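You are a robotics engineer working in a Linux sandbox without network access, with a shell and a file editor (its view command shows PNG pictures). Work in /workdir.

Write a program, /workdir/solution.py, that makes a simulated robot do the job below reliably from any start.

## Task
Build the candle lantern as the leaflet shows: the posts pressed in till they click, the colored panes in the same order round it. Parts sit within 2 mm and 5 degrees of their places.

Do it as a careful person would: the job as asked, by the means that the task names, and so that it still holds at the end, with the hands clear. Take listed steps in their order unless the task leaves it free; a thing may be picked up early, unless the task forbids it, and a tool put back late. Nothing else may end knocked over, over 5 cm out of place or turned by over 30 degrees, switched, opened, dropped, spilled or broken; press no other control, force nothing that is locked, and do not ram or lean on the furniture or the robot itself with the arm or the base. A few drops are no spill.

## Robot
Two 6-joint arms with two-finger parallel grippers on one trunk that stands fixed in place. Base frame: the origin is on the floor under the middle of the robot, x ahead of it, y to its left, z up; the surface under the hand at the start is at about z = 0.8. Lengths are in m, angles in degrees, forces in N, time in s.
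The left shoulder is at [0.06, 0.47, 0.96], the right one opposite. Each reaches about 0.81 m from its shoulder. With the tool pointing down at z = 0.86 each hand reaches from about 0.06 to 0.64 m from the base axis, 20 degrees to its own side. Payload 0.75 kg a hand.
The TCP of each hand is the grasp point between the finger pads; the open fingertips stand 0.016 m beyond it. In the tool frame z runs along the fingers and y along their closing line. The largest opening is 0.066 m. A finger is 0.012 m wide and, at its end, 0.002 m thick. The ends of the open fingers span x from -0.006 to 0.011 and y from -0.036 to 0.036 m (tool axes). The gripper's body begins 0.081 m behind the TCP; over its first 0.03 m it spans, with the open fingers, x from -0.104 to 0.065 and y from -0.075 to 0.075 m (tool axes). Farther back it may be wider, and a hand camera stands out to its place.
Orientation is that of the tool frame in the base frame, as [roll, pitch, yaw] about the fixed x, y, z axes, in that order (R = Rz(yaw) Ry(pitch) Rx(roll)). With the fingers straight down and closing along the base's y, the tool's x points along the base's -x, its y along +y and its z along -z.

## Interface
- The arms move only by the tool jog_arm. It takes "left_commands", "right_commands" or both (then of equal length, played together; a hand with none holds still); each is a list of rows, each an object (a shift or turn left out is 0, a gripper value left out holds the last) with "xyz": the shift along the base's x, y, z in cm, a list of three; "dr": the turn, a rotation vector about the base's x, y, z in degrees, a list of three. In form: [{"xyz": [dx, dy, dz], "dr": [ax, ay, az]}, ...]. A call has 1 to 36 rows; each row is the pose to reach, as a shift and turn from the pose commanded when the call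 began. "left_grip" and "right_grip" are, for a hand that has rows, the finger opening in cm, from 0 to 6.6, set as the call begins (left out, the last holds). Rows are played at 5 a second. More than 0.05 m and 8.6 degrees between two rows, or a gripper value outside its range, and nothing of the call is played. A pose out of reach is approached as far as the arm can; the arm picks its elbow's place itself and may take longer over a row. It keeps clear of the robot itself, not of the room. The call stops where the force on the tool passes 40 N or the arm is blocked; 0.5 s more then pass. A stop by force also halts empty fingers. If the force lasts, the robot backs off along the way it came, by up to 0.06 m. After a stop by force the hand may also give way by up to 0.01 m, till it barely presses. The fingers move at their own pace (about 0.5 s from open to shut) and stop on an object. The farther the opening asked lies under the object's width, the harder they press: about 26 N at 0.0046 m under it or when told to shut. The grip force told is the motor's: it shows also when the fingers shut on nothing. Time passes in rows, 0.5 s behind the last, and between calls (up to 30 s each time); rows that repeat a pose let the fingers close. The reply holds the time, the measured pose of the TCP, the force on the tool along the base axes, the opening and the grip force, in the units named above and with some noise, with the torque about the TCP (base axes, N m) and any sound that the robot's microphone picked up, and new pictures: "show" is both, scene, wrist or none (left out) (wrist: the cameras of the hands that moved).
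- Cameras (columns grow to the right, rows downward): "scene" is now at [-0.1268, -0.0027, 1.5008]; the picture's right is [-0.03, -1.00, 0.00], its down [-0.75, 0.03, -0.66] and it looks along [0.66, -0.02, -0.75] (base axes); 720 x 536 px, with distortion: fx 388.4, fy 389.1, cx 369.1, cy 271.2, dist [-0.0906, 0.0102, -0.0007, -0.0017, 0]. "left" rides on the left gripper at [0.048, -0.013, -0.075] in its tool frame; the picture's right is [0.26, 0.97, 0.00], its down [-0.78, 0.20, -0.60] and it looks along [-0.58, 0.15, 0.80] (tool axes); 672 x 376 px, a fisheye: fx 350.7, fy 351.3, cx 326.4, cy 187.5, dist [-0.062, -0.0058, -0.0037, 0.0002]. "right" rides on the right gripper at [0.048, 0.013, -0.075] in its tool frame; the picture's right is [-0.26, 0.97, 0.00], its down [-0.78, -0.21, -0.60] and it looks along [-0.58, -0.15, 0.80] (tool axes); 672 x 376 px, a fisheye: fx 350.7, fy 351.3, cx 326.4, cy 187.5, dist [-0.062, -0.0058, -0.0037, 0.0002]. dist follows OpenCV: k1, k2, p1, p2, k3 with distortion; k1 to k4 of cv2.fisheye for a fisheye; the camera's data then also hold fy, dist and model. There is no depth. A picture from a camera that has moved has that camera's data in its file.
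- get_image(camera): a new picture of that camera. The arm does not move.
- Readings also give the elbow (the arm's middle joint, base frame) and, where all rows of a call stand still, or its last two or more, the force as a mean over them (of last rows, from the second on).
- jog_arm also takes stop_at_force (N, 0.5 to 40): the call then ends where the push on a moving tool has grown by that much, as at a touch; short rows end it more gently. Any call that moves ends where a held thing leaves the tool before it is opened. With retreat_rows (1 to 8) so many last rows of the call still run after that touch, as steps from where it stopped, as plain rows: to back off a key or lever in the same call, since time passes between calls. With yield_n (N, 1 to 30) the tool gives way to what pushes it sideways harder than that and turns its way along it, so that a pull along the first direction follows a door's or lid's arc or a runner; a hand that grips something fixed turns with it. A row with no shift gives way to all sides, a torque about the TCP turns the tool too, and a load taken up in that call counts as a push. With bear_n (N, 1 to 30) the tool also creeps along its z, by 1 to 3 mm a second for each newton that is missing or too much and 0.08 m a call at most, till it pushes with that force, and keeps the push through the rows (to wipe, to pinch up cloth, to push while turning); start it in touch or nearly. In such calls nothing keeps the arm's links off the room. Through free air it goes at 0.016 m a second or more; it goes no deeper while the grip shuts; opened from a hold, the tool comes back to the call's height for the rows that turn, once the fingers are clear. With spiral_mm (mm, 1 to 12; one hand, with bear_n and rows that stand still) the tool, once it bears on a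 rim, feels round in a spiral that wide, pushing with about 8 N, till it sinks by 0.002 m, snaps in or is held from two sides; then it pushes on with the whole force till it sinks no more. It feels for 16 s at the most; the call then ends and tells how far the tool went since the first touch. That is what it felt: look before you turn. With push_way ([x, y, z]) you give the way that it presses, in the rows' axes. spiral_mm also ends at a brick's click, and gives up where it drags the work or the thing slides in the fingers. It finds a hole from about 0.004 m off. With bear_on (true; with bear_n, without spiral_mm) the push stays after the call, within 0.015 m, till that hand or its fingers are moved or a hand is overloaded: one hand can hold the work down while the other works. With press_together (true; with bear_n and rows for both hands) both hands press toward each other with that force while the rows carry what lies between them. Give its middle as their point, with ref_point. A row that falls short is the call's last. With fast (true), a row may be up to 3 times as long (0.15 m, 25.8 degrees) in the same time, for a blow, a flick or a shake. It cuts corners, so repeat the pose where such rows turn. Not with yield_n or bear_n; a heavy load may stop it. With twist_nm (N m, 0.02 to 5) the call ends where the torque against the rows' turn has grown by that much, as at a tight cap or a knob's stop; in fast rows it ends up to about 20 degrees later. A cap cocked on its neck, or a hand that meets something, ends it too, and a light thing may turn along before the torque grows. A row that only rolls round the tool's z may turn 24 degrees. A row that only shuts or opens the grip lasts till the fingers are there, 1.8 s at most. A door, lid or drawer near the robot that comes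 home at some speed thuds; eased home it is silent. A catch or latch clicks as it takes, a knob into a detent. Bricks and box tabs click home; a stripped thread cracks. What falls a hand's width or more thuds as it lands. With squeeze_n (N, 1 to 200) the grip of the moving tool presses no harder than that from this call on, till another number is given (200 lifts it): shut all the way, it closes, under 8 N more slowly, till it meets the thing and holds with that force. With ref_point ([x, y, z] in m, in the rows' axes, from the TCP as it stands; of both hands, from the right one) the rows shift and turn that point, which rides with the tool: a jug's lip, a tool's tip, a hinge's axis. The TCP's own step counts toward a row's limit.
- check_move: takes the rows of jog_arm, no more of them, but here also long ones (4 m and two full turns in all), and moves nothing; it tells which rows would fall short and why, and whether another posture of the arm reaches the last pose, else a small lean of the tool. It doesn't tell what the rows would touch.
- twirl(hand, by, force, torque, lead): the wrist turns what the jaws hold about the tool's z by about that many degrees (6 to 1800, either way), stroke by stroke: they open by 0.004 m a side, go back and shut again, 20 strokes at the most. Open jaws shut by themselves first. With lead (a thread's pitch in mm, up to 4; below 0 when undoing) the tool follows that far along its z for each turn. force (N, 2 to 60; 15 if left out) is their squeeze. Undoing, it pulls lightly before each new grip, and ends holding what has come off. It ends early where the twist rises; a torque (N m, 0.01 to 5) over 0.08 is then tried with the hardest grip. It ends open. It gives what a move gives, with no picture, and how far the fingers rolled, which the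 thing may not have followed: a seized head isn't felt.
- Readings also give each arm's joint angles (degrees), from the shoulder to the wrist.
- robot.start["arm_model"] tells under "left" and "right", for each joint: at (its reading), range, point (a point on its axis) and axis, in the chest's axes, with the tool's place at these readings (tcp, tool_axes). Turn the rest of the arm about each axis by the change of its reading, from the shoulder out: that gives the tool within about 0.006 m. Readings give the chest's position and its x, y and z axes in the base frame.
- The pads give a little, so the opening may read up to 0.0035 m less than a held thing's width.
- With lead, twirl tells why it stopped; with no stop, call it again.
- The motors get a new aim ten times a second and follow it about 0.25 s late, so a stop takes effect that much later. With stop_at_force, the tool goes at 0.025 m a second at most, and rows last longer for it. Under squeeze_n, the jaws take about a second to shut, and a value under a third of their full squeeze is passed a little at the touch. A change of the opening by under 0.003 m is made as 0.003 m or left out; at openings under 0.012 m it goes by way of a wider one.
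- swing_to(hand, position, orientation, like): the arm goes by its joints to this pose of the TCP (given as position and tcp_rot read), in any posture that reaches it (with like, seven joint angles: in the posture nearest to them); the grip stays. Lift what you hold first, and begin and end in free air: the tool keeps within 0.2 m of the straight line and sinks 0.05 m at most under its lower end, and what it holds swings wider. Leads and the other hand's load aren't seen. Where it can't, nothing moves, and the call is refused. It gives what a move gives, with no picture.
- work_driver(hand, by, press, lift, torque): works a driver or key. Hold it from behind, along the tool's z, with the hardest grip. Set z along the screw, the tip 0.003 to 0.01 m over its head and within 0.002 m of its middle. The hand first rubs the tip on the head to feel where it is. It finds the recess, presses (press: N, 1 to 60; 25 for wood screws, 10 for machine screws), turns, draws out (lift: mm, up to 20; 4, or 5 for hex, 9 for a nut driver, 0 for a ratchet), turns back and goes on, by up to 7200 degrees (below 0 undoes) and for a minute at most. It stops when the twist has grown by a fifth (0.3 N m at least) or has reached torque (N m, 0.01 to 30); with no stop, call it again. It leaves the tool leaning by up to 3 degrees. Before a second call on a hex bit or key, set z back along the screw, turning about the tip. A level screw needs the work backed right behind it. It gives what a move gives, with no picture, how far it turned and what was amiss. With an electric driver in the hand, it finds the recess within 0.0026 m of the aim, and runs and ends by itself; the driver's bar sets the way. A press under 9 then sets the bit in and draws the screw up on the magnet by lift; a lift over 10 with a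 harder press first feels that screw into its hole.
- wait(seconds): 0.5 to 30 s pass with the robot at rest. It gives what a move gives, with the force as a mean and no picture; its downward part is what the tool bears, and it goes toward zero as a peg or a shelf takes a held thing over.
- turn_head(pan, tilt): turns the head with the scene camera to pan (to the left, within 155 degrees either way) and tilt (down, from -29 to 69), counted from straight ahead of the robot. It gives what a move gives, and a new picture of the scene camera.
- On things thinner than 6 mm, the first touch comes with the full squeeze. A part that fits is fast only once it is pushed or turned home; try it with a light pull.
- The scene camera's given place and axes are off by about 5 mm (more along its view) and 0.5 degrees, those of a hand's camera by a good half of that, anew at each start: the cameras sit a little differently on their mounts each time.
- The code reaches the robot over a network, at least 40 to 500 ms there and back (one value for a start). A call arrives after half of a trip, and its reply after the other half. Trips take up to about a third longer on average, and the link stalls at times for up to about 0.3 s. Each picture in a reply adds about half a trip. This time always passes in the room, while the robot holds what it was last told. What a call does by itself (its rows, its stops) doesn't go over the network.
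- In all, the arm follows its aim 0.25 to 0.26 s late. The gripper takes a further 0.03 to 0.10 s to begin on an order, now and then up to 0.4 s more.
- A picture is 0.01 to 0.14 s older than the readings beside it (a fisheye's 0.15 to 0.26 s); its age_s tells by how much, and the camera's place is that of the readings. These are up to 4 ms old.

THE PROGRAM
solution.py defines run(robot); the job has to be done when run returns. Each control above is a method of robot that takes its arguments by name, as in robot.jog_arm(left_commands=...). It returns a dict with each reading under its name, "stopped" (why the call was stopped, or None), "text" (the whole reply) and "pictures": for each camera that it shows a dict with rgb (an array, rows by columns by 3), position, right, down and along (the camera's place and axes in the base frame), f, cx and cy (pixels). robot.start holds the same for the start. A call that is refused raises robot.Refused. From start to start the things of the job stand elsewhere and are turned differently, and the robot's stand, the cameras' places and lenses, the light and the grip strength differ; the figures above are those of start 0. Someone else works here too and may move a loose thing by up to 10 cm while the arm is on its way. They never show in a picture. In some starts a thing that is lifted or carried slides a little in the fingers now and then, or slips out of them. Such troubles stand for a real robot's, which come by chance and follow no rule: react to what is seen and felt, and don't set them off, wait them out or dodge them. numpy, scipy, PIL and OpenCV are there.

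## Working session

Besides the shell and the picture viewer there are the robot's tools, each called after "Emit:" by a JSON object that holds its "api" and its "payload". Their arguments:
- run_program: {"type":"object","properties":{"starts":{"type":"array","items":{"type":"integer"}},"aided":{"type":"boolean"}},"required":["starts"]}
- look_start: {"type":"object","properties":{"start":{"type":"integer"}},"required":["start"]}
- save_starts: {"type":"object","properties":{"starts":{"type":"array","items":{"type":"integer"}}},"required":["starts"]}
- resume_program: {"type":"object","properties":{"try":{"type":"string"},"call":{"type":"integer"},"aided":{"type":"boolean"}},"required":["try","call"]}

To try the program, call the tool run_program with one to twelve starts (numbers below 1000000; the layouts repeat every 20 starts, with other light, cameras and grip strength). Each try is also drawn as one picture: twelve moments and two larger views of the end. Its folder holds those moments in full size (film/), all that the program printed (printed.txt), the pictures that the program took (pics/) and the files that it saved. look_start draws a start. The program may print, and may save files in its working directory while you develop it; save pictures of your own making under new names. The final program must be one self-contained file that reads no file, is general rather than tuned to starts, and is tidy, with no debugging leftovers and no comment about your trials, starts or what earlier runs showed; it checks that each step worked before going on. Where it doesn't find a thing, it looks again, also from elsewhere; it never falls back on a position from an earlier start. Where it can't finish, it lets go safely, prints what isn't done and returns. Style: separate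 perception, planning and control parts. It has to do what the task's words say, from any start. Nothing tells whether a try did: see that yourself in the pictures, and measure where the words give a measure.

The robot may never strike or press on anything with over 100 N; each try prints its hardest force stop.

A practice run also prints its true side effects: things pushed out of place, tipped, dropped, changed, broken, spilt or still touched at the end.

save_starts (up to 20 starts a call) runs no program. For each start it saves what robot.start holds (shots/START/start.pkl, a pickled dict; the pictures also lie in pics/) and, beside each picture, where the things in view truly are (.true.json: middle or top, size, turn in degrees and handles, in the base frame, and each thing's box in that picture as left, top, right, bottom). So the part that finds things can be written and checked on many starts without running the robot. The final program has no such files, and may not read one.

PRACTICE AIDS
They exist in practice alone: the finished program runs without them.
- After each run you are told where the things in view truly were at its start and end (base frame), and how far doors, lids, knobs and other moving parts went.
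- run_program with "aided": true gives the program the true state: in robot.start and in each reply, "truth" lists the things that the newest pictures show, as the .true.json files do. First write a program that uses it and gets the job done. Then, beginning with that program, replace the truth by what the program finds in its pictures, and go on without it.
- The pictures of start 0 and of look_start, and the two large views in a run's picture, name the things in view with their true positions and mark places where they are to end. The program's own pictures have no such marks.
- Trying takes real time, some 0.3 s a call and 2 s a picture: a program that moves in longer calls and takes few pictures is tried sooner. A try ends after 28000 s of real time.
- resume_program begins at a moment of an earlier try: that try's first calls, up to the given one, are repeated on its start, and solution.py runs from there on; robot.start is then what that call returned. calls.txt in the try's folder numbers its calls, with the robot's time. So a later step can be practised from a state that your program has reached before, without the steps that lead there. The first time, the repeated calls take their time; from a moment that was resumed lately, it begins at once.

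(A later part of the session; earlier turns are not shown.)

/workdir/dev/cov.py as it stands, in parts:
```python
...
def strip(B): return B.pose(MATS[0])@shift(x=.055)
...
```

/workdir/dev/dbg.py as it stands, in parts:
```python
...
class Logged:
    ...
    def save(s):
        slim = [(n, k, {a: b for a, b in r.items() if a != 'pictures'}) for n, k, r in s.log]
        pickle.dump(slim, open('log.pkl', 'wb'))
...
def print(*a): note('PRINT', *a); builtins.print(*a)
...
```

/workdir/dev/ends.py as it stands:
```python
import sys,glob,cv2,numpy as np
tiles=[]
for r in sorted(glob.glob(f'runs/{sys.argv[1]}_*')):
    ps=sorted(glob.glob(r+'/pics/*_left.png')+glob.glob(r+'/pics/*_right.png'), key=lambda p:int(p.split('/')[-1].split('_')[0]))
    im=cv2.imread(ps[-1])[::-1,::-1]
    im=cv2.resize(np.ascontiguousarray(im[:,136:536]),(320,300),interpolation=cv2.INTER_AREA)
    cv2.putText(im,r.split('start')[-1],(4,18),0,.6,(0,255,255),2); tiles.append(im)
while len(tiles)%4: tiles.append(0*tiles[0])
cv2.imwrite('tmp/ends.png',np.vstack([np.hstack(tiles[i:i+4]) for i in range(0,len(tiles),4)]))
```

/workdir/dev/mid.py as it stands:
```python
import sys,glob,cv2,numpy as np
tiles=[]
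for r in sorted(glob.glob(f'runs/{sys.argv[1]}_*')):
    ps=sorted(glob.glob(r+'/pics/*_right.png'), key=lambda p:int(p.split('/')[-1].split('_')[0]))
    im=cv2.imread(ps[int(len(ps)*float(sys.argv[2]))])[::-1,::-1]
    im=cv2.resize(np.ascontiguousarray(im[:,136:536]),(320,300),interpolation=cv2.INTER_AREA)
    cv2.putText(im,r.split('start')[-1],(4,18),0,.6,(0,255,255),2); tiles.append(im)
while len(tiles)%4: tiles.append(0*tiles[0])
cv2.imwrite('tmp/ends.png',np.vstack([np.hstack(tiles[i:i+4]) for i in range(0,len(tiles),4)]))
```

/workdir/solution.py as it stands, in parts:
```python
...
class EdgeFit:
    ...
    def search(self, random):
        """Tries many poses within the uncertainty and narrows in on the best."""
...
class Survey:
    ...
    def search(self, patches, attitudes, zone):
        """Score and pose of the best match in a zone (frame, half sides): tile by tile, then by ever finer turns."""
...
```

Emit:
{"api": "run_program", "payload": {"starts": [160,161,162,163,164,165,166,167,172,177,186,187]}}

```text
start 160: the program ran to its end; ended at 1093 s after 464 calls; force stops 0; side effects: none; picture: runs/055_start160/film.png
truly, at the start (base frame, m): lantern plinth middle [0.378, 0.016, 0.809], turned 165.0 degrees; votive candle middle [0.39, 0.34, 0.832], turned 149.0 degrees; blue pane middle [0.342, -0.324, 0.857], turned -91.0 degrees; pink pane middle [0.442, -0.325, 0.857], turned -91.0 degrees; yellow pane middle [0.292, -0.323, 0.857], turned -91.0 degrees; green pane middle [0.392, -0.325, 0.857], turned -91.0 degrees; lantern top middle [0.332, -0.189, 0.836], turned -172.0 degrees; grooved post middle [0.44, 0.415, 0.87], turned -92.0 degrees; grooved post middle [0.438, 0.345, 0.87], turned -92.0 degrees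; grooved post middle [0.436, 0.275, 0.87], turned -92.0 degrees; grooved post middle [0.434, 0.205, 0.87], turned -92.0 degrees; pane board middle [0.368, -0.259, 0.81], turned -91.0 degrees; leaflet middle [0.604, -0.247, 0.933], turned -89.0 degrees; self-inking stamp middle [0.55, 0.17, 0.835], turned -90.0 degrees; post board middle [0.382, 0.311, 0.81], turned -92.0 degrees; open ink pad middle [0.555, 0.06, 0.807], turned -90.0 degrees
truly, at the end (base frame, m): lantern plinth middle [0.327, -0.02, 0.809], turned -178.0 degrees; blue pane middle [0.325, 0.028, 0.867], turned 1.0 degrees; pink pane middle [0.279, -0.022, 0.867], turned -88.0 degrees; yellow pane middle [0.376, -0.018, 0.867], turned 92.0 degrees; green pane middle [0.329, -0.068, 0.867], turned -178.0 degrees; lantern top middle [0.327, -0.02, 0.947], turned -178.0 degrees; grooved post middle [0.281, -0.07, 0.869], turned -88.0 degrees; grooved post middle [0.278, 0.026, 0.869], turned -88.0 degrees; grooved post middle [0.376, -0.067, 0.869], turned 92.0 degrees; grooved post middle [0.374, 0.029, 0.869], turned -88.0 degrees; gift tag middle [0.58, 0.565, 0.8], turned -84.0 degrees; card blank middle [0.57, 0.705, 0.8], turned -94.0 degrees; gift tag middle [0.57, 0.485, 0.8], turned -95.0 degrees; post board middle [0.382, 0.311, 0.81], turned -91.0 degrees; paper creaser middle [0.574, 0.415, 0.803], turned -86.0 degrees; pane board middle [0.364, -0.26, 0.81], turned -91.0 degrees
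The lantern is built.

start 161: the program ran to its end; ended at 995 s after 459 calls; force stops 0; side effects: none; picture: runs/055_start161/film.png
truly, at the start (base frame, m): lantern plinth middle [0.459, 0.122, 0.809], turned 3.0 degrees; votive candle middle [0.468, 0.259, 0.828], turned -130.0 degrees; blue pane middle [0.416, -0.214, 0.857], turned -89.0 degrees; pink pane middle [0.516, -0.212, 0.857], turned -89.0 degrees; yellow pane middle [0.366, -0.215, 0.857], turned -89.0 degrees; green pane middle [0.466, -0.213, 0.857], turned -89.0 degrees; lantern top middle [0.426, -0.046, 0.836], turned -163.0 degrees; grooved post middle [0.467, 0.541, 0.87], turned -87.0 degrees; grooved post middle [0.471, 0.471, 0.87], turned -87.0 degrees; grooved post middle [0.475, 0.401, 0.87], turned -87.0 degrees; grooved post middle [0.479, 0.331, 0.87], turned -87.0 degrees; pane board middle [0.44, -0.148, 0.81], turned -89.0 degrees; self-inking stamp middle [0.6, 0.27, 0.835], turned -90.0 degrees; post board middle [0.418, 0.433, 0.81], turned -87.0 degrees; open ink pad middle [0.605, 0.16, 0.807], turned -90.0 degrees; rubber stamp middle [0.6, 0.35, 0.834], turned -90.0 degrees
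truly, at the end (base frame, m): lantern plinth middle [0.402, 0.088, 0.809], turned -172.0 degrees; blue pane middle [0.45, 0.095, 0.867], turned 98.0 degrees; pink pane middle [0.396, 0.136, 0.867], turned 7.0 degrees; yellow pane middle [0.408, 0.041, 0.867], turned -172.0 degrees; green pane middle [0.355, 0.082, 0.867], turned -82.0 degrees; lantern top middle [0.402, 0.088, 0.947], turned -82.0 degrees; grooved post middle [0.348, 0.129, 0.869], turned 96.0 degrees; grooved post middle [0.443, 0.142, 0.869], turned -172.0 degrees; grooved post middle [0.361, 0.034, 0.869], turned -172.0 degrees; grooved post middle [0.456, 0.047, 0.869], turned -172.0 degrees; post board middle [0.418, 0.433, 0.81], turned -87.0 degrees; gift tag middle [0.62, 0.585, 0.8], turned -95.0 degrees; rubber stamp middle [0.6, 0.43, 0.834], turned -90.0 degrees; paper creaser middle [0.624, 0.515, 0.803], turned -86.0 degrees; gift tag middle [0.63, 0.665, 0.8], turned -84.0 degrees
truly, parts that move: calculator two key slides from 0 (shut) to 2 (open) mm: -0 at the start, -0 to -0 on the way, -0 at the end; calculator zero key slides from 0 (shut) to 2 (open) mm: -0 at the start, -0 to -0 on the way, -0 at the end; calculator equals key slides from 0 (shut) to 2 (open) mm: -0 at the start, -0 to -0 on the way, -0 at the end
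The lantern is built.

start 162: the program ran to its end; ended at 1099 s after 499 calls; force stops 0; side effects: none; picture: runs/055_start162/film.png
truly, at the start (base frame, m): lantern plinth middle [0.344, 0.0, 0.809], turned -109.0 degrees; votive candle middle [0.478, 0.087, 0.829], turned -142.0 degrees; blue pane middle [0.338, -0.387, 0.857], turned -95.0 degrees; pink pane middle [0.437, -0.395, 0.857], turned -95.0 degrees; yellow pane middle [0.288, -0.383, 0.857], turned -95.0 degrees; green pane middle [0.387, -0.391, 0.857], turned -95.0 degrees; lantern top middle [0.374, -0.243, 0.836], turned -95.0 degrees; grooved post middle [0.435, 0.365, 0.87], turned -90.0 degrees; grooved post middle [0.435, 0.295, 0.87], turned -90.0 degrees; grooved post middle [0.435, 0.225, 0.87], turned -90.0 degrees; grooved post middle [0.435, 0.155, 0.87], turned -90.0 degrees; pane board middle [0.368, -0.325, 0.81], turned -95.0 degrees; leaflet middle [0.608, -0.29, 0.933], turned -90.0 degrees; post board middle [0.38, 0.26, 0.81], turned -90.0 degrees; self-inking stamp middle [0.55, 0.12, 0.835], turned -90.0 degrees; open ink pad middle [0.555, 0.01, 0.807], turned -90.0 degrees
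truly, at the end (base frame, m): lantern plinth middle [0.329, -0.069, 0.809], turned -95.0 degrees; blue pane middle [0.325, -0.117, 0.867], turned -5.0 degrees; pink pane middle [0.376, -0.073, 0.867], turned -95.0 degrees; yellow pane middle [0.281, -0.065, 0.867], turned 86.0 degrees; green pane middle [0.332, -0.021, 0.867], turned 175.0 degrees; lantern top middle [0.329, -0.069, 0.947], turned -5.0 degrees; grooved post middle [0.373, -0.121, 0.869], turned 176.0 degrees; grooved post middle [0.277, -0.113, 0.869], turned 86.0 degrees; grooved post middle [0.38, -0.025, 0.869], turned -4.0 degrees; grooved post middle [0.285, -0.018, 0.869], turned 86.0 degrees; pane board middle [0.365, -0.324, 0.81], turned -95.0 degrees; card blank middle [0.57, 0.655, 0.8], turned -94.0 degrees; gift tag middle [0.58, 0.515, 0.8], turned -84.0 degrees; gift tag middle [0.57, 0.435, 0.8], turned -95.0 degrees; post board middle [0.38, 0.261, 0.81], turned -90.0 degrees
truly, parts that move: calculator equals key slides from 0 (shut) to 2 (open) mm: -0 at the start, -0 to -0 on the way, -0 at the end; calculator plus key slides from 0 (shut) to 2 (open) mm: -0 at the start, -0 to -0 on the way, -0 at the end
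The lantern is built.

start 163: the program ran to its end; ended at 1152 s after 448 calls; force stops 0; side effects: none; picture: runs/055_start163/film.png
truly, at the start (base frame, m): lantern plinth middle [0.369, 0.091, 0.809], turned -1.0 degrees; votive candle middle [0.38, 0.504, 0.832], turned -63.0 degrees; blue pane middle [0.35, -0.294, 0.857], turned -93.0 degrees; pink pane middle [0.449, -0.3, 0.857], turned -93.0 degrees; yellow pane middle [0.3, -0.292, 0.857], turned -93.0 degrees; green pane middle [0.4, -0.297, 0.857], turned -93.0 degrees; lantern top middle [0.336, -0.107, 0.836], turned 99.0 degrees; grooved post middle [0.429, 0.454, 0.87], turned -88.0 degrees; grooved post middle [0.432, 0.385, 0.87], turned -88.0 degrees; grooved post middle [0.435, 0.315, 0.87], turned -88.0 degrees; grooved post middle [0.437, 0.245, 0.87], turned -88.0 degrees; pane board middle [0.378, -0.231, 0.81], turned -93.0 degrees; post board middle [0.378, 0.347, 0.81], turned -88.0 degrees; self-inking stamp middle [0.55, 0.22, 0.835], turned -90.0 degrees; rubber stamp middle [0.55, 0.3, 0.834], turned -90.0 degrees; open ink pad middle [0.555, 0.11, 0.807], turned -90.0 degrees
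truly, at the end (base frame, m): lantern plinth middle [0.345, 0.036, 0.809], turned 15.0 degrees; blue pane middle [0.391, 0.049, 0.867], turned 105.0 degrees; pink pane middle [0.332, 0.083, 0.867], turned -165.0 degrees; yellow pane middle [0.357, -0.01, 0.867], turned 16.0 degrees; green pane middle [0.298, 0.024, 0.867], turned -75.0 degrees; lantern top middle [0.345, 0.036, 0.947], turned 106.0 degrees; grooved post middle [0.311, -0.023, 0.869], turned -76.0 degrees; grooved post middle [0.286, 0.07, 0.869], turned -75.0 degrees; grooved post middle [0.404, 0.003, 0.869], turned 15.0 degrees; grooved post middle [0.378, 0.095, 0.869], turned -75.0 degrees; post board middle [0.378, 0.347, 0.81], turned -88.0 degrees; gift tag middle [0.57, 0.535, 0.8], turned -95.0 degrees; gift tag middle [0.58, 0.615, 0.8], turned -84.0 degrees; paper creaser middle [0.574, 0.465, 0.803], turned -86.0 degrees; card blank middle [0.57, 0.755, 0.8], turned -94.0 degrees; rubber stamp middle [0.55, 0.38, 0.834], turned -90.0 degrees
The lantern is built.

start 164: the program ran to its end; ended at 1109 s after 491 calls; force stops 0; side effects: none; picture: runs/055_start164/film.png
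truly, at the start (base frame, m): lantern plinth middle [0.345, 0.08, 0.809], turned -114.0 degrees; votive candle middle [0.369, 0.306, 0.832], turned -104.0 degrees; blue pane middle [0.357, -0.27, 0.857], turned -89.0 degrees; pink pane middle [0.457, -0.269, 0.857], turned -89.0 degrees; yellow pane middle [0.307, -0.271, 0.857], turned -89.0 degrees; green pane middle [0.407, -0.269, 0.857], turned -89.0 degrees; lantern top middle [0.323, -0.105, 0.836], turned 135.0 degrees; grooved post middle [0.427, 0.495, 0.87], turned -91.0 degrees; grooved post middle [0.425, 0.425, 0.87], turned -91.0 degrees; grooved post middle [0.424, 0.355, 0.87], turned -91.0 degrees; grooved post middle [0.422, 0.285, 0.87], turned -91.0 degrees; self-inking stamp middle [0.55, 0.22, 0.835], turned -90.0 degrees; pane board middle [0.381, -0.205, 0.81], turned -89.0 degrees; open ink pad middle [0.555, 0.11, 0.807], turned -90.0 degrees; post board middle [0.369, 0.391, 0.81], turned -91.0 degrees; rubber stamp middle [0.55, 0.3, 0.834], turned -90.0 degrees
truly, at the end (base frame, m): lantern plinth middle [0.356, 0.044, 0.809], turned -20.0 degrees; blue pane middle [0.402, 0.028, 0.867], turned -110.0 degrees; pink pane middle [0.373, 0.089, 0.867], turned 160.0 degrees; yellow pane middle [0.341, -0.001, 0.867], turned -20.0 degrees; green pane middle [0.311, 0.06, 0.867], turned -110.0 degrees; lantern top middle [0.357, 0.043, 0.947], turned 71.0 degrees; grooved post middle [0.386, -0.017, 0.869], turned -19.0 degrees; grooved post middle [0.295, 0.015, 0.869], turned -19.0 degrees; grooved post middle [0.418, 0.073, 0.869], turned -19.0 degrees; grooved post middle [0.327, 0.105, 0.869], turned -19.0 degrees; post board middle [0.368, 0.392, 0.81], turned -91.0 degrees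; gift tag middle [0.57, 0.535, 0.8], turned -95.0 degrees; gift tag middle [0.58, 0.615, 0.8], turned -84.0 degrees; paper creaser middle [0.574, 0.465, 0.803], turned -86.0 degrees; card blank middle [0.57, 0.755, 0.8], turned -94.0 degrees; rubber stamp middle [0.55, 0.38, 0.834], turned -90.0 degrees
truly, parts that move: calculator zero key slides from 0 (shut) to 2 (open) mm: -0 at the start, -0 to -0 on the way, -0 at the end
The lantern is built.

start 165: the program ran to its end; ended at 974 s after 443 calls; force stops 0; side effects: none; picture: runs/055_start165/film.png
truly, at the start (base frame, m): lantern plinth middle [0.325, 0.027, 0.809], turned 176.0 degrees; votive candle middle [0.291, 0.442, 0.832], turned -27.0 degrees; blue pane middle [0.337, -0.339, 0.857], turned -95.0 degrees; pink pane middle [0.437, -0.348, 0.857], turned -95.0 degrees; yellow pane middle [0.288, -0.334, 0.857], turned -95.0 degrees; green pane middle [0.387, -0.343, 0.857], turned -95.0 degrees; lantern top middle [0.398, -0.142, 0.836], turned 87.0 degrees; grooved post middle [0.411, 0.45, 0.87], turned -89.0 degrees; grooved post middle [0.412, 0.38, 0.87], turned -89.0 degrees; grooved post middle [0.412, 0.31, 0.87], turned -89.0 degrees; grooved post middle [0.413, 0.24, 0.87], turned -89.0 degrees; pane board middle [0.369, -0.276, 0.81], turned -95.0 degrees; self-inking stamp middle [0.55, 0.17, 0.835], turned -90.0 degrees; open ink pad middle [0.555, 0.06, 0.807], turned -90.0 degrees; leaflet middle [0.608, -0.24, 0.933], turned -90.0 degrees; rubber stamp middle [0.55, 0.25, 0.834], turned -90.0 degrees
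truly, at the end (base frame, m): lantern plinth middle [0.329, 0.002, 0.809], turned -168.0 degrees; blue pane middle [0.282, -0.007, 0.867], turned 102.0 degrees; pink pane middle [0.34, -0.045, 0.867], turned 12.0 degrees; yellow pane middle [0.319, 0.049, 0.867], turned 12.0 degrees; green pane middle [0.376, 0.012, 0.867], turned -78.0 degrees; lantern top middle [0.329, 0.001, 0.947], turned 102.0 degrees; grooved post middle [0.292, -0.055, 0.869], turned -78.0 degrees; grooved post middle [0.272, 0.039, 0.869], turned -78.0 degrees; grooved post middle [0.386, -0.035, 0.869], turned 102.0 degrees; grooved post middle [0.366, 0.059, 0.869], turned -79.0 degrees; post board middle [0.357, 0.344, 0.81], turned -89.0 degrees; gift tag middle [0.58, 0.565, 0.8], turned -84.0 degrees; card blank middle [0.57, 0.705, 0.8], turned -94.0 degrees; gift tag middle [0.57, 0.485, 0.8], turned -95.0 degrees; pane board middle [0.368, -0.276, 0.81], turned -96.0 degrees; paper creaser middle [0.574, 0.415, 0.803], turned -86.0 degrees
The lantern is built.

start 166: the program ran to its end; ended at 1320 s after 613 calls; force stops 0; side effects: none; picture: runs/055_start166/film.png
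truly, at the start (base frame, m): lantern plinth middle [0.465, -0.051, 0.809], turned -168.0 degrees; votive candle middle [0.413, 0.131, 0.832], turned -179.0 degrees; blue pane middle [0.452, -0.414, 0.857], turned -93.0 degrees; pink pane middle [0.552, -0.42, 0.857], turned -93.0 degrees; yellow pane middle [0.402, -0.411, 0.857], turned -93.0 degrees; green pane middle [0.502, -0.417, 0.857], turned -93.0 degrees; lantern top middle [0.506, -0.252, 0.836], turned -64.0 degrees; grooved post middle [0.539, 0.339, 0.87], turned -90.0 degrees; grooved post middle [0.539, 0.269, 0.87], turned -90.0 degrees; grooved post middle [0.539, 0.199, 0.87], turned -90.0 degrees; grooved post middle [0.539, 0.129, 0.87], turned -90.0 degrees; card blank middle [0.67, 0.605, 0.8], turned -94.0 degrees; pane board middle [0.48, -0.351, 0.81], turned -93.0 degrees; booklet middle [0.69, 0.765, 0.801], turned -87.0 degrees; gift tag middle [0.68, 0.465, 0.8], turned -84.0 degrees
truly, at the end (base frame, m): lantern plinth middle [0.438, -0.108, 0.809], turned 3.0 degrees; blue pane middle [0.436, -0.06, 0.867], turned -177.0 degrees; pink pane middle [0.39, -0.111, 0.867], turned -87.0 degrees; yellow pane middle [0.485, -0.106, 0.867], turned -87.0 degrees; green pane middle [0.441, -0.156, 0.867], turned -177.0 degrees; lantern top middle [0.438, -0.108, 0.947], turned 3.0 degrees; grooved post middle [0.388, -0.063, 0.869], turned 93.0 degrees; grooved post middle [0.483, -0.058, 0.869], turned 92.0 degrees; grooved post middle [0.392, -0.159, 0.869], turned 3.0 degrees; grooved post middle [0.488, -0.154, 0.869], turned 2.0 degrees; pane board middle [0.48, -0.351, 0.81], turned -93.0 degrees
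truly, parts that move: calculator plus key slides from 0 (shut) to 2 (open) mm: -0 at the start, -0 to -0 on the way, -0 at the end; calculator three key slides from 0 (shut) to 2 (open) mm: -0 at the start, -0 to -0 on the way, -0 at the end
While fitting the top: the right arm was stopped: stopped in row 5 (right hand): the held thing left the tool; the commanded pose is now the measured one.
The lantern is built.

start 167: the program ran to its end; ended at 1315 s after 546 calls; force stops 0; side effects: none; picture: runs/055_start167/film.png
truly, at the start (base frame, m): lantern plinth middle [0.455, -0.069, 0.809], turned 14.0 degrees; votive candle middle [0.396, 0.137, 0.832], turned 32.0 degrees; blue pane middle [0.448, -0.444, 0.857], turned -88.0 degrees; pink pane middle [0.548, -0.441, 0.857], turned -88.0 degrees; yellow pane middle [0.398, -0.446, 0.857], turned -88.0 degrees; green pane middle [0.498, -0.443, 0.857], turned -88.0 degrees; lantern top middle [0.468, -0.297, 0.836], turned -88.0 degrees; grooved post middle [0.538, 0.328, 0.87], turned -91.0 degrees; grooved post middle [0.537, 0.258, 0.87], turned -91.0 degrees; grooved post middle [0.537, 0.188, 0.87], turned -91.0 degrees; grooved post middle [0.536, 0.118, 0.87], turned -91.0 degrees; card blank middle [0.67, 0.605, 0.8], turned -94.0 degrees; booklet middle [0.69, 0.765, 0.801], turned -87.0 degrees; gift tag middle [0.68, 0.465, 0.8], turned -84.0 degrees; pane board middle [0.471, -0.379, 0.81], turned -88.0 degrees; gift tag middle [0.67, 0.385, 0.8], turned -95.0 degrees
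truly, at the end (base frame, m): lantern plinth middle [0.437, -0.142, 0.809], turned -174.0 degrees; blue pane middle [0.442, -0.19, 0.867], turned -174.0 degrees; pink pane middle [0.485, -0.136, 0.867], turned -84.0 degrees; yellow pane middle [0.389, -0.147, 0.867], turned 96.0 degrees; green pane middle [0.433, -0.094, 0.867], turned -174.0 degrees; lantern top middle [0.437, -0.142, 0.947], turned -175.0 degrees; grooved post middle [0.384, -0.099, 0.869], turned -83.0 degrees; grooved post middle [0.48, -0.089, 0.869], turned -84.0 degrees; grooved post middle [0.394, -0.194, 0.869], turned 95.0 degrees; grooved post middle [0.489, -0.185, 0.869], turned 4.0 degrees; pane board middle [0.47, -0.379, 0.81], turned -88.0 degrees
truly, parts that move: calculator three key slides from 0 (shut) to 2 (open) mm: -0 at the start, -0 to -0 on the way, -0 at the end; calculator six key slides from 0 (shut) to 2 (open) mm: -0 at the start, -0 to -0 on the way, -0 at the end; calculator equals key slides from 0 (shut) to 2 (open) mm: -0 at the start, -0 to -0 on the way, -0 at the end; calculator plus key slides from 0 (shut) to 2 (open) mm: -0 at the start, -0 to -0 on the way, -0 at the end; calculator zero key slides from 0 (shut) to 2 (open) mm: -0 at the start, -0 to -0 on the way, -0 at the end
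The lantern is built.

start 172: the program ran to its end; ended at 1198 s after 485 calls; force stops 0; side effects: none; picture: runs/055_start172/film.png
truly, at the start (base frame, m): lantern plinth middle [0.346, 0.075, 0.809], turned -56.0 degrees; votive candle middle [0.523, 0.437, 0.819], turned 98.0 degrees; blue pane middle [0.352, -0.278, 0.857], turned -93.0 degrees; pink pane middle [0.451, -0.283, 0.857], turned -93.0 degrees; yellow pane middle [0.302, -0.275, 0.857], turned -93.0 degrees; green pane middle [0.402, -0.28, 0.857], turned -93.0 degrees; lantern top middle [0.306, -0.144, 0.836], turned 79.0 degrees; grooved post middle [0.435, 0.464, 0.87], turned -91.0 degrees; grooved post middle [0.434, 0.394, 0.87], turned -91.0 degrees; grooved post middle [0.433, 0.324, 0.87], turned -91.0 degrees; grooved post middle [0.432, 0.254, 0.87], turned -91.0 degrees; pane board middle [0.38, -0.214, 0.81], turned -93.0 degrees; self-inking stamp middle [0.55, 0.22, 0.835], turned -90.0 degrees; post board middle [0.379, 0.36, 0.81], turned -91.0 degrees; rubber stamp middle [0.55, 0.3, 0.834], turned -90.0 degrees; open ink pad middle [0.555, 0.11, 0.807], turned -90.0 degrees
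truly, at the end (base frame, m): lantern plinth middle [0.345, 0.037, 0.809], turned -78.0 degrees; blue pane middle [0.335, 0.084, 0.867], turned 12.0 degrees; pink pane middle [0.298, 0.026, 0.867], turned 103.0 degrees; yellow pane middle [0.391, 0.047, 0.867], turned 102.0 degrees; green pane middle [0.356, -0.01, 0.867], turned -167.0 degrees; lantern top middle [0.344, 0.036, 0.947], turned 12.0 degrees; grooved post middle [0.308, -0.02, 0.869], turned -77.0 degrees; grooved post middle [0.288, 0.074, 0.869], turned -77.0 degrees; grooved post middle [0.402, 0.0, 0.869], turned -77.0 degrees; grooved post middle [0.381, 0.094, 0.869], turned -77.0 degrees; post board middle [0.378, 0.361, 0.81], turned -91.0 degrees; gift tag middle [0.57, 0.535, 0.8], turned -95.0 degrees; gift tag middle [0.58, 0.615, 0.8], turned -84.0 degrees; paper creaser middle [0.575, 0.468, 0.803], turned -90.0 degrees; card blank middle [0.57, 0.755, 0.8], turned -94.0 degrees; rubber stamp middle [0.55, 0.38, 0.834], turned -90.0 degrees
The lantern is built.

start 177: the program ran to its end; ended at 1155 s after 556 calls; force stops 0; side effects: none; picture: runs/055_start177/film.png
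truly, at the start (base frame, m): lantern plinth middle [0.498, 0.087, 0.809], turned -24.0 degrees; votive candle middle [0.364, 0.262, 0.829], turned -156.0 degrees; blue pane middle [0.459, -0.26, 0.857], turned -89.0 degrees; pink pane middle [0.559, -0.258, 0.857], turned -89.0 degrees; yellow pane middle [0.409, -0.261, 0.857], turned -89.0 degrees; green pane middle [0.509, -0.259, 0.857], turned -89.0 degrees; lantern top middle [0.434, -0.117, 0.836], turned 39.0 degrees; grooved post middle [0.535, 0.465, 0.87], turned -90.0 degrees; grooved post middle [0.535, 0.395, 0.87], turned -90.0 degrees; grooved post middle [0.535, 0.325, 0.87], turned -90.0 degrees; grooved post middle [0.535, 0.255, 0.87], turned -90.0 degrees; pane board middle [0.483, -0.194, 0.81], turned -89.0 degrees; card blank middle [0.67, 0.755, 0.8], turned -94.0 degrees; leaflet middle [0.708, -0.19, 0.933], turned -90.0 degrees; gift tag middle [0.68, 0.615, 0.8], turned -84.0 degrees; gift tag middle [0.67, 0.535, 0.8], turned -95.0 degrees
truly, at the end (base frame, m): lantern plinth middle [0.443, 0.041, 0.809], turned 177.0 degrees; blue pane middle [0.491, 0.038, 0.867], turned 87.0 degrees; pink pane middle [0.446, 0.089, 0.867], turned -3.0 degrees; yellow pane middle [0.44, -0.007, 0.867], turned 177.0 degrees; green pane middle [0.395, 0.044, 0.867], turned -93.0 degrees; lantern top middle [0.443, 0.041, 0.947], turned 87.0 degrees; grooved post middle [0.398, 0.092, 0.869], turned 87.0 degrees; grooved post middle [0.493, 0.086, 0.869], turned 177.0 degrees; grooved post middle [0.392, -0.004, 0.869], turned 177.0 degrees; grooved post middle [0.488, -0.01, 0.869], turned 177.0 degrees; post board middle [0.479, 0.36, 0.81], turned -90.0 degrees
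truly, parts that move: calculator two key slides from 0 (shut) to 2 (open) mm: -0 at the start, -0 to -0 on the way, -0 at the end; calculator zero key slides from 0 (shut) to 2 (open) mm: -0 at the start, -0 to -0 on the way, -0 at the end; calculator equals key slides from 0 (shut) to 2 (open) mm: -0 at the start, -0 to -0 on the way, -0 at the end
While fitting the green pane: the green pane has been moved.
The lantern is built.

start 186: the program ran to its end; ended at 1143 s after 581 calls; force stops 0; side effects: none; picture: runs/055_start186/film.png
truly, at the start (base frame, m): lantern plinth middle [0.465, -0.051, 0.809], turned -168.0 degrees; votive candle middle [0.413, 0.131, 0.832], turned -179.0 degrees; blue pane middle [0.452, -0.414, 0.857], turned -93.0 degrees; pink pane middle [0.552, -0.42, 0.857], turned -93.0 degrees; yellow pane middle [0.402, -0.411, 0.857], turned -93.0 degrees; green pane middle [0.502, -0.417, 0.857], turned -93.0 degrees; lantern top middle [0.506, -0.252, 0.836], turned -64.0 degrees; grooved post middle [0.539, 0.339, 0.87], turned -90.0 degrees; grooved post middle [0.539, 0.269, 0.87], turned -90.0 degrees; grooved post middle [0.539, 0.199, 0.87], turned -90.0 degrees; grooved post middle [0.539, 0.129, 0.87], turned -90.0 degrees; pane board middle [0.48, -0.351, 0.81], turned -93.0 degrees; card blank middle [0.67, 0.605, 0.8], turned -94.0 degrees; booklet middle [0.69, 0.765, 0.801], turned -87.0 degrees; leaflet middle [0.708, -0.34, 0.933], turned -90.0 degrees; gift tag middle [0.68, 0.465, 0.8], turned -84.0 degrees
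truly, at the end (base frame, m): lantern plinth middle [0.439, -0.106, 0.809], turned 3.0 degrees; blue pane middle [0.435, -0.058, 0.867], turned -177.0 degrees; pink pane middle [0.391, -0.109, 0.867], turned -87.0 degrees; yellow pane middle [0.487, -0.103, 0.867], turned -87.0 degrees; green pane middle [0.441, -0.154, 0.867], turned -177.0 degrees; lantern top middle [0.439, -0.107, 0.947], turned -176.0 degrees; grooved post middle [0.388, -0.061, 0.869], turned 94.0 degrees; grooved post middle [0.484, -0.055, 0.869], turned 93.0 degrees; grooved post middle [0.394, -0.157, 0.869], turned 3.0 degrees; grooved post middle [0.489, -0.151, 0.869], turned 3.0 degrees; pane board middle [0.479, -0.351, 0.81], turned -93.0 degrees
truly, parts that move: calculator three key slides from 0 (shut) to 2 (open) mm: -0 at the start, -0 to -0 on the way, -0 at the end; calculator zero key slides from 0 (shut) to 2 (open) mm: -0 at the start, -0 to -0 on the way, -0 at the end
The lantern is built.

start 187: the program ran to its end; ended at 1344 s after 521 calls; force stops 0; side effects: none; picture: runs/055_start187/film.png
truly, at the start (base frame, m): lantern plinth middle [0.455, -0.069, 0.809], turned 14.0 degrees; votive candle middle [0.396, 0.137, 0.832], turned 32.0 degrees; blue pane middle [0.448, -0.445, 0.857], turned -88.0 degrees; pink pane middle [0.548, -0.441, 0.857], turned -88.0 degrees; yellow pane middle [0.398, -0.446, 0.857], turned -88.0 degrees; green pane middle [0.498, -0.443, 0.857], turned -88.0 degrees; lantern top middle [0.468, -0.297, 0.836], turned -88.0 degrees; grooved post middle [0.538, 0.328, 0.87], turned -91.0 degrees; grooved post middle [0.537, 0.258, 0.87], turned -91.0 degrees; grooved post middle [0.537, 0.188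, 0.87], turned -91.0 degrees; grooved post middle [0.536, 0.118, 0.87], turned -91.0 degrees; pane board middle [0.471, -0.379, 0.81], turned -88.0 degrees; card blank middle [0.67, 0.605, 0.8], turned -94.0 degrees; booklet middle [0.69, 0.765, 0.801], turned -87.0 degrees; gift tag middle [0.68, 0.465, 0.8], turned -84.0 degrees; leaflet middle [0.708, -0.34, 0.933], turned -90.0 degrees
truly, at the end (base frame, m): lantern plinth middle [0.434, -0.138, 0.809], turned -177.0 degrees; blue pane middle [0.438, -0.185, 0.867], turned -177.0 degrees; pink pane middle [0.482, -0.135, 0.867], turned -87.0 degrees; yellow pane middle [0.387, -0.141, 0.867], turned 93.0 degrees; green pane middle [0.432, -0.09, 0.867], turned -177.0 degrees; lantern top middle [0.435, -0.139, 0.947], turned -176.0 degrees; grooved post middle [0.383, -0.093, 0.869], turned 93.0 degrees; grooved post middle [0.479, -0.087, 0.869], turned -87.0 degrees; grooved post middle [0.389, -0.189, 0.869], turned 4.0 degrees; grooved post middle [0.485, -0.183, 0.869], turned 3.0 degrees; pane board middle [0.47, -0.379, 0.81], turned -88.0 degrees
truly, parts that move: calculator zero key slides from 0 (shut) to 2 (open) mm: -0 at the start, -0 to -0 on the way, -0 at the end; calculator three key slides from 0 (shut) to 2 (open) mm: -0 at the start, -0 to -0 on the way, -0 at the end
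While fitting the candle: the plinth has been moved.
The lantern is built.
```

```bash
cd /workdir && export OMP_NUM_THREADS=1 && python3 dev/ends.py 055 && cp tmp/ends.png tmp/ends055.png && python3 dev/mid.py 055 0.25 && cp tmp/ends.png tmp/mid055.png; ls runs/055_start166; cat runs/055_start166/printed.txt; grep -n "left the tool" runs/055_start166/calls.txt | head; tail -3 runs/055_start166/calls.txt
```

```text
calls.txt
film
film.png
pics
printed.txt
solution.py
While fitting the top: the right arm was stopped: stopped in row 5 (right hand): the held thing left the tool; the commanded pose is now the measured one.
The lantern is built.
611 1304.6 s get_image
612 1313.0 s jog_arm
613 1319.6 s jog_arm
```

View /workdir/tmp/ends055.png

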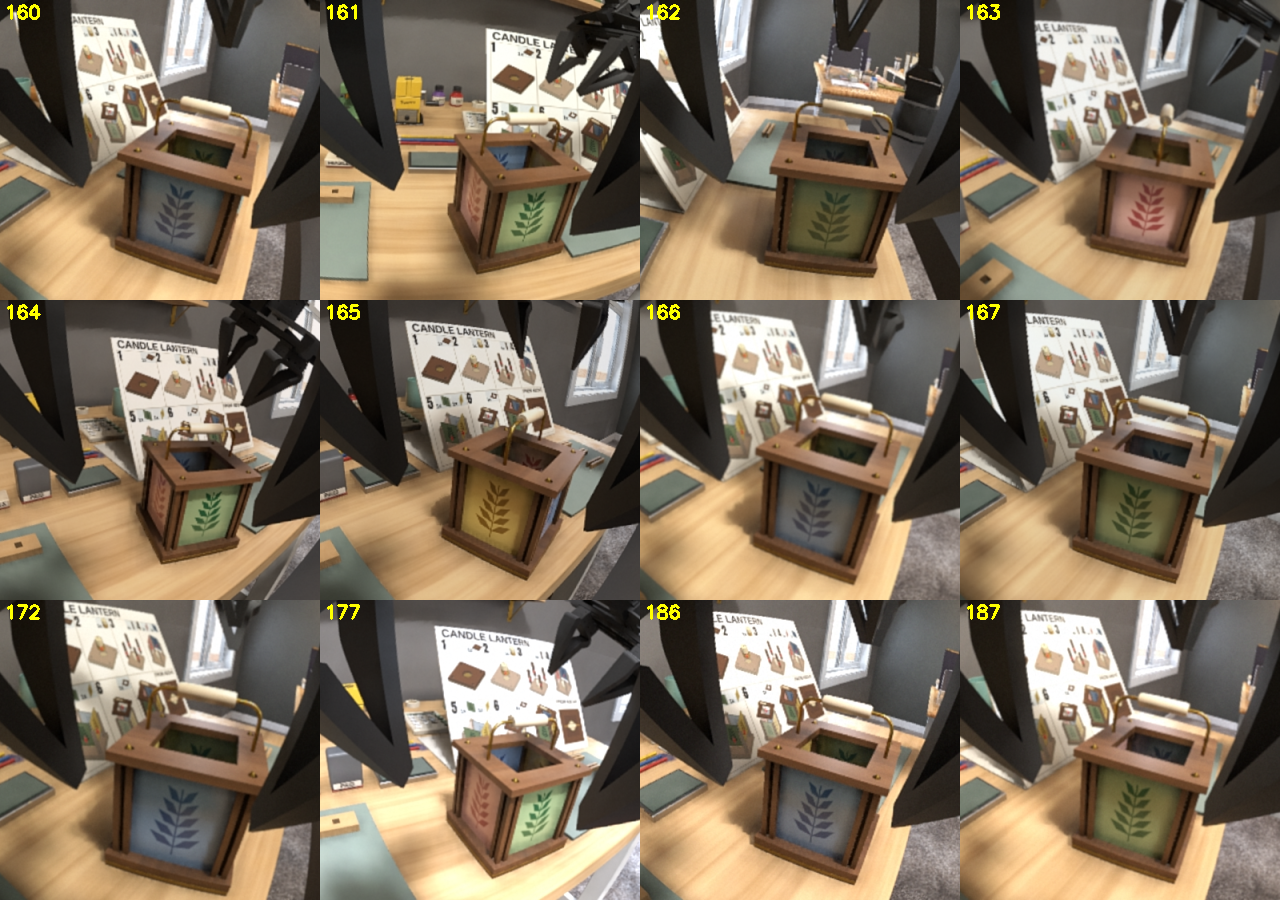

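View /workdir/tmp/mid055.png

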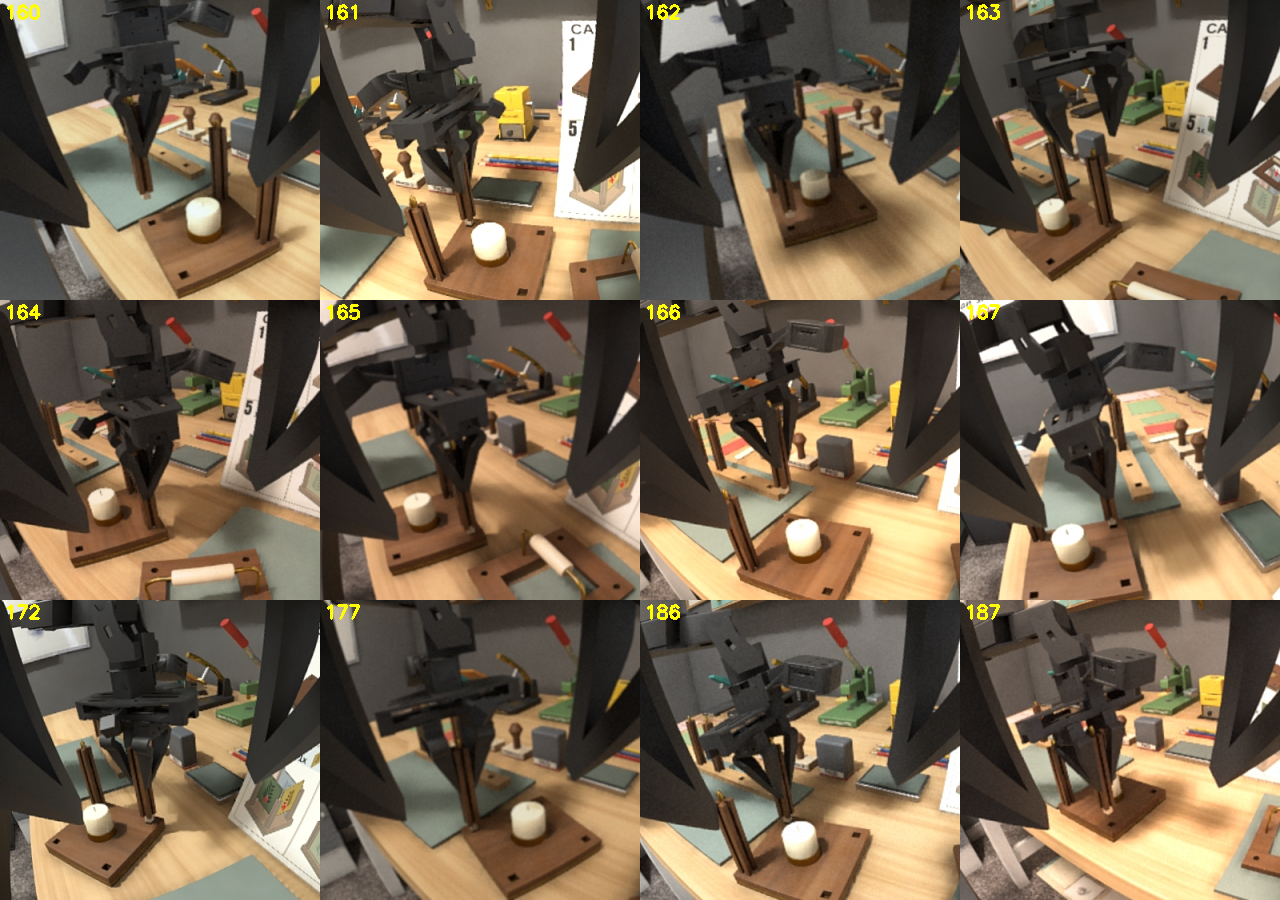

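View /workdir/runs/055_start166/film.png

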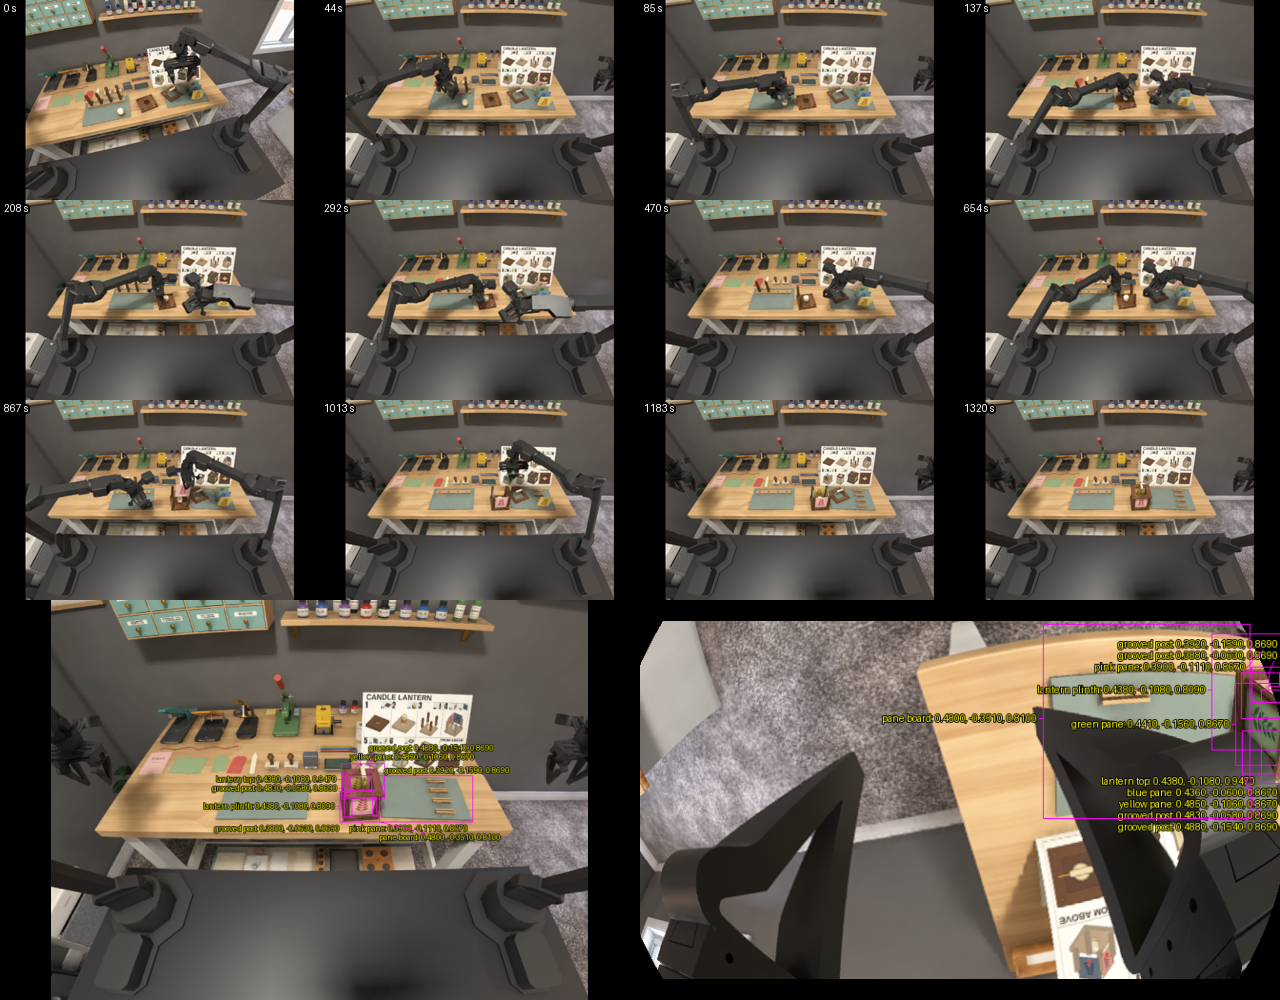

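```bash
cd /workdir && cmp solution.py final_v054.py && echo same && cat > tmp/fit055.py <<'E'
import numpy as np
# x, y, turn as told at the end of each try: plinth, blue, pink, yellow, green, top, four posts
D={
160:[(.327,-.02,-178),(.325,.028,1),(.279,-.022,-88),(.376,-.018,92),(.329,-.068,-178),(.327,-.02,-178),(.281,-.07,-88),(.278,.026,-88),(.376,-.067,92),(.374,.029,-88)],
161:[(.402,.088,-172),(.45,.095,98),(.396,.136,7),(.408,.041,-172),(.355,.082,-82),(.402,.088,-82),(.348,.129,96),(.443,.142,-172),(.361,.034,-172),(.456,.047,-172)],
162:[(.329,-.069,-95),(.325,-.117,-5),(.376,-.073,-95),(.281,-.065,86),(.332,-.021,175),(.329,-.069,-5),(.373,-.121,176),(.277,-.113,86),(.38,-.025,-4),(.285,-.018,86)],
163:[(.345,.036,15),(.391,.049,105),(.332,.083,-165),(.357,-.01,16),(.298,.024,-75),(.345,.036,106),(.311,-.023,-76),(.286,.07,-75),(.404,.003,15),(.378,.095,-75)],
164:[(.356,.044,-20),(.402,.028,-110),(.373,.089,160),(.341,-.001,-20),(.311,.06,-110),(.357,.043,71),(.386,-.017,-19),(.295,.015,-19),(.418,.073,-19),(.327,.105,-19)],
165:[(.329,.002,-168),(.282,-.007,102),(.34,-.045,12),(.319,.049,12),(.376,.012,-78),(.329,.001,102),(.292,-.055,-78),(.272,.039,-78),(.386,-.035,102),(.366,.059,-79)],
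166:[(.438,-.108,3),(.436,-.06,-177),(.39,-.111,-87),(.485,-.106,-87),(.441,-.156,-177),(.438,-.108,3),(.388,-.063,93),(.483,-.058,92),(.392,-.159,3),(.488,-.154,2)],
167:[(.437,-.142,-174),(.442,-.19,-174),(.485,-.136,-84),(.389,-.147,96),(.433,-.094,-174),(.437,-.142,-175),(.384,-.099,-83),(.48,-.089,-84),(.394,-.194,95),(.489,-.185,4)],
172:[(.345,.037,-78),(.335,.084,12),(.298,.026,103),(.391,.047,102),(.356,-.01,-167),(.344,.036,12),(.308,-.02,-77),(.288,.074,-77),(.402,0,-77),(.381,.094,-77)],
177:[(.443,.041,177),(.491,.038,87),(.446,.089,-3),(.44,-.007,177),(.395,.044,-93),(.443,.041,87),(.398,.092,87),(.493,.086,177),(.392,-.004,177),(.488,-.01,177)],
186:[(.439,-.106,3),(.435,-.058,-177),(.391,-.109,-87),(.487,-.103,-87),(.441,-.154,-177),(.439,-.107,-176),(.388,-.061,94),(.484,-.055,93),(.394,-.157,3),(.489,-.151,3)],
187:[(.434,-.138,-177),(.438,-.185,-177),(.482,-.135,-87),(.387,-.141,93),(.432,-.09,-177),(.435,-.139,-176),(.383,-.093,93),(.479,-.087,-87),(.389,-.189,4),(.485,-.183,3)],
}
for s,L in D.items():
    L=np.array(L,float);a=np.radians(L[0,2]);R=np.array([[np.cos(a),-np.sin(a)],[np.sin(a),np.cos(a)]])
    P=(L[1:,:2]-L[0,:2])@R*1000
    off=np.linalg.norm(P-48*np.round(P/48),axis=1)
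    turn=np.abs((L[1:,2]-L[0,2]+45)%90-45)
    ang=np.degrees(np.arctan2(P[:4,1],P[:4,0]));b,p,y,g=ang
    order=[int(round((x-g)%360/90))%4 for x in (y,b,p)]
    handle=abs((L[5,2]-L[4,2]+90)%180-90)
    print(s,'worst off %.1f mm'%off.max(),'worst turn %.0f'%turn.max(),'order ok' if order==[1,2,3] else order,'handle vs green %.0f'%handle)
E
python3 tmp/fit055.py; awk '$2>1100 && $2<1200' runs/055_start166/calls.txt; ls runs/055_start166/pics | grep png | tail -40 | tr '\n' ' '
```

```text
same
160 worst off 1.1 mm worst turn 1 order ok handle vs green 0
161 worst off 0.9 mm worst turn 2 order ok handle vs green 0
162 worst off 1.2 mm worst turn 1 order ok handle vs green 0
163 worst off 1.0 mm worst turn 1 order ok handle vs green 1
164 worst off 1.4 mm worst turn 1 order ok handle vs green 1
165 worst off 1.0 mm worst turn 1 order ok handle vs green 0
166 worst off 1.1 mm worst turn 1 order ok handle vs green 0
167 worst off 1.1 mm worst turn 2 order ok handle vs green 1
172 worst off 1.4 mm worst turn 1 order ok handle vs green 1
177 worst off 0.7 mm worst turn 0 order ok handle vs green 0
186 worst off 1.5 mm worst turn 1 order ok handle vs green 1
187 worst off 1.8 mm worst turn 1 order ok handle vs green 1
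522 1101.8 s jog_arm
523 1103.3 s jog_arm
524 1103.5 s get_image
525 1105.3 s jog_arm
526 1105.5 s get_image
527 1105.8 s get_image
528 1113.5 s jog_arm
529 1113.7 s get_image
530 1115.1 s get_image
531 1118.2 s jog_arm
532 1118.4 s get_image
533 1120.0 s get_image
534 1122.7 s jog_arm
535 1122.9 s get_image
536 1124.3 s get_image
537 1127.2 s jog_arm
538 1127.4 s get_image
539 1128.9 s get_image
540 1132.0 s jog_arm
541 1132.2 s get_image
542 1133.3 s get_image
543 1137.3 s jog_arm
544 1137.5 s get_image
545 1138.7 s get_image
546 1141.7 s jog_arm
547 1143.6 s jog_arm
548 1145.5 s jog_arm
549 1145.7 s get_image
550 1154.7 s jog_arm
551 1156.2 s jog_arm
552 1159.3 s jog_arm
553 1159.5 s get_image
554 1162.2 s jog_arm
555 1162.4 s get_image
556 1165.0 s jog_arm
557 1166.7 s jog_arm
558 1168.7 s jog_arm
559 1168.9 s get_image
560 1172.3 s jog_arm
561 1174.0 s jog_arm
562 1174.9 s swing_to
563 1180.7 s jog_arm
564 1181.7 s swing_to
565 1182.8 s turn_head
581_left.png 582_right.png 584_left.png 585_right.png 587_left.png 588_right.png 591_left.png 592_right.png 594_left.png 595_right.png 597_left.png 598_right.png 602_left.png 606_right.png 608_right.png 612_right.png 618_scene.png 620_right.png 622_right.png 624_right.png 626_right.png 628_right.png 630_right.png 632_right.png 634_right.png 639_right.png 643_left.png 645_left.png 646_right.png 648_left.png 649_right.png 651_left.png 652_right.png 654_left.png 655_right.png 657_left.png 658_right.png 660_left.png 661_right.png 665_left.png 
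```

```bash
cd /workdir && python3 - <<'E'
from PIL import Image, ImageDraw
d='runs/055_start166/pics/'
n=['602_left','606_right','608_right','612_right','618_scene','620_right']
M=Image.new('RGB',(1344,1128))
for i,k in enumerate(n):
    im=Image.open(d+k+'.png').convert('RGB')
    if 'scene' in k: im=im.crop((300,130,636,318)).resize((672,376))
    ImageDraw.Draw(im).text((4,4),k,fill=(255,255,0))
    M.paste(im,(672*(i%2),376*(i//2)))
M.save('tmp/slip166.png')
E
python3 - <<'E'
import re,ast
s=open('/workdir/solution.py').read()
ast.parse(s)
print([l for l in s.splitlines() if l.startswith(('import','from'))])
print('file io:',re.findall(r'\b(?:open\(|np\.load|np\.save|imread|imwrite|pickle|truth)\S*',s))
print('prints:',[l.strip() for l in s.splitlines() if 'print(' in l])
print('trial words:',[l.strip() for l in s.splitlines() if re.search(r'(?i)\b(trial|debug|earlier run|start \d+|layout|todo)\b',l)])
E
```

```text
['import itertools', 'from dataclasses import dataclass, replace', 'from typing import NamedTuple', 'import cv2', 'import numpy as np', 'from scipy.spatial import ConvexHull', 'from scipy.spatial.transform import Rotation']
file io: []
prints: ['print(f"While {doing}: {mishap}.")', 'print(f"Not done: {\'; \'.join(left)}." if left else "The lantern is built.")']
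trial words: []
```

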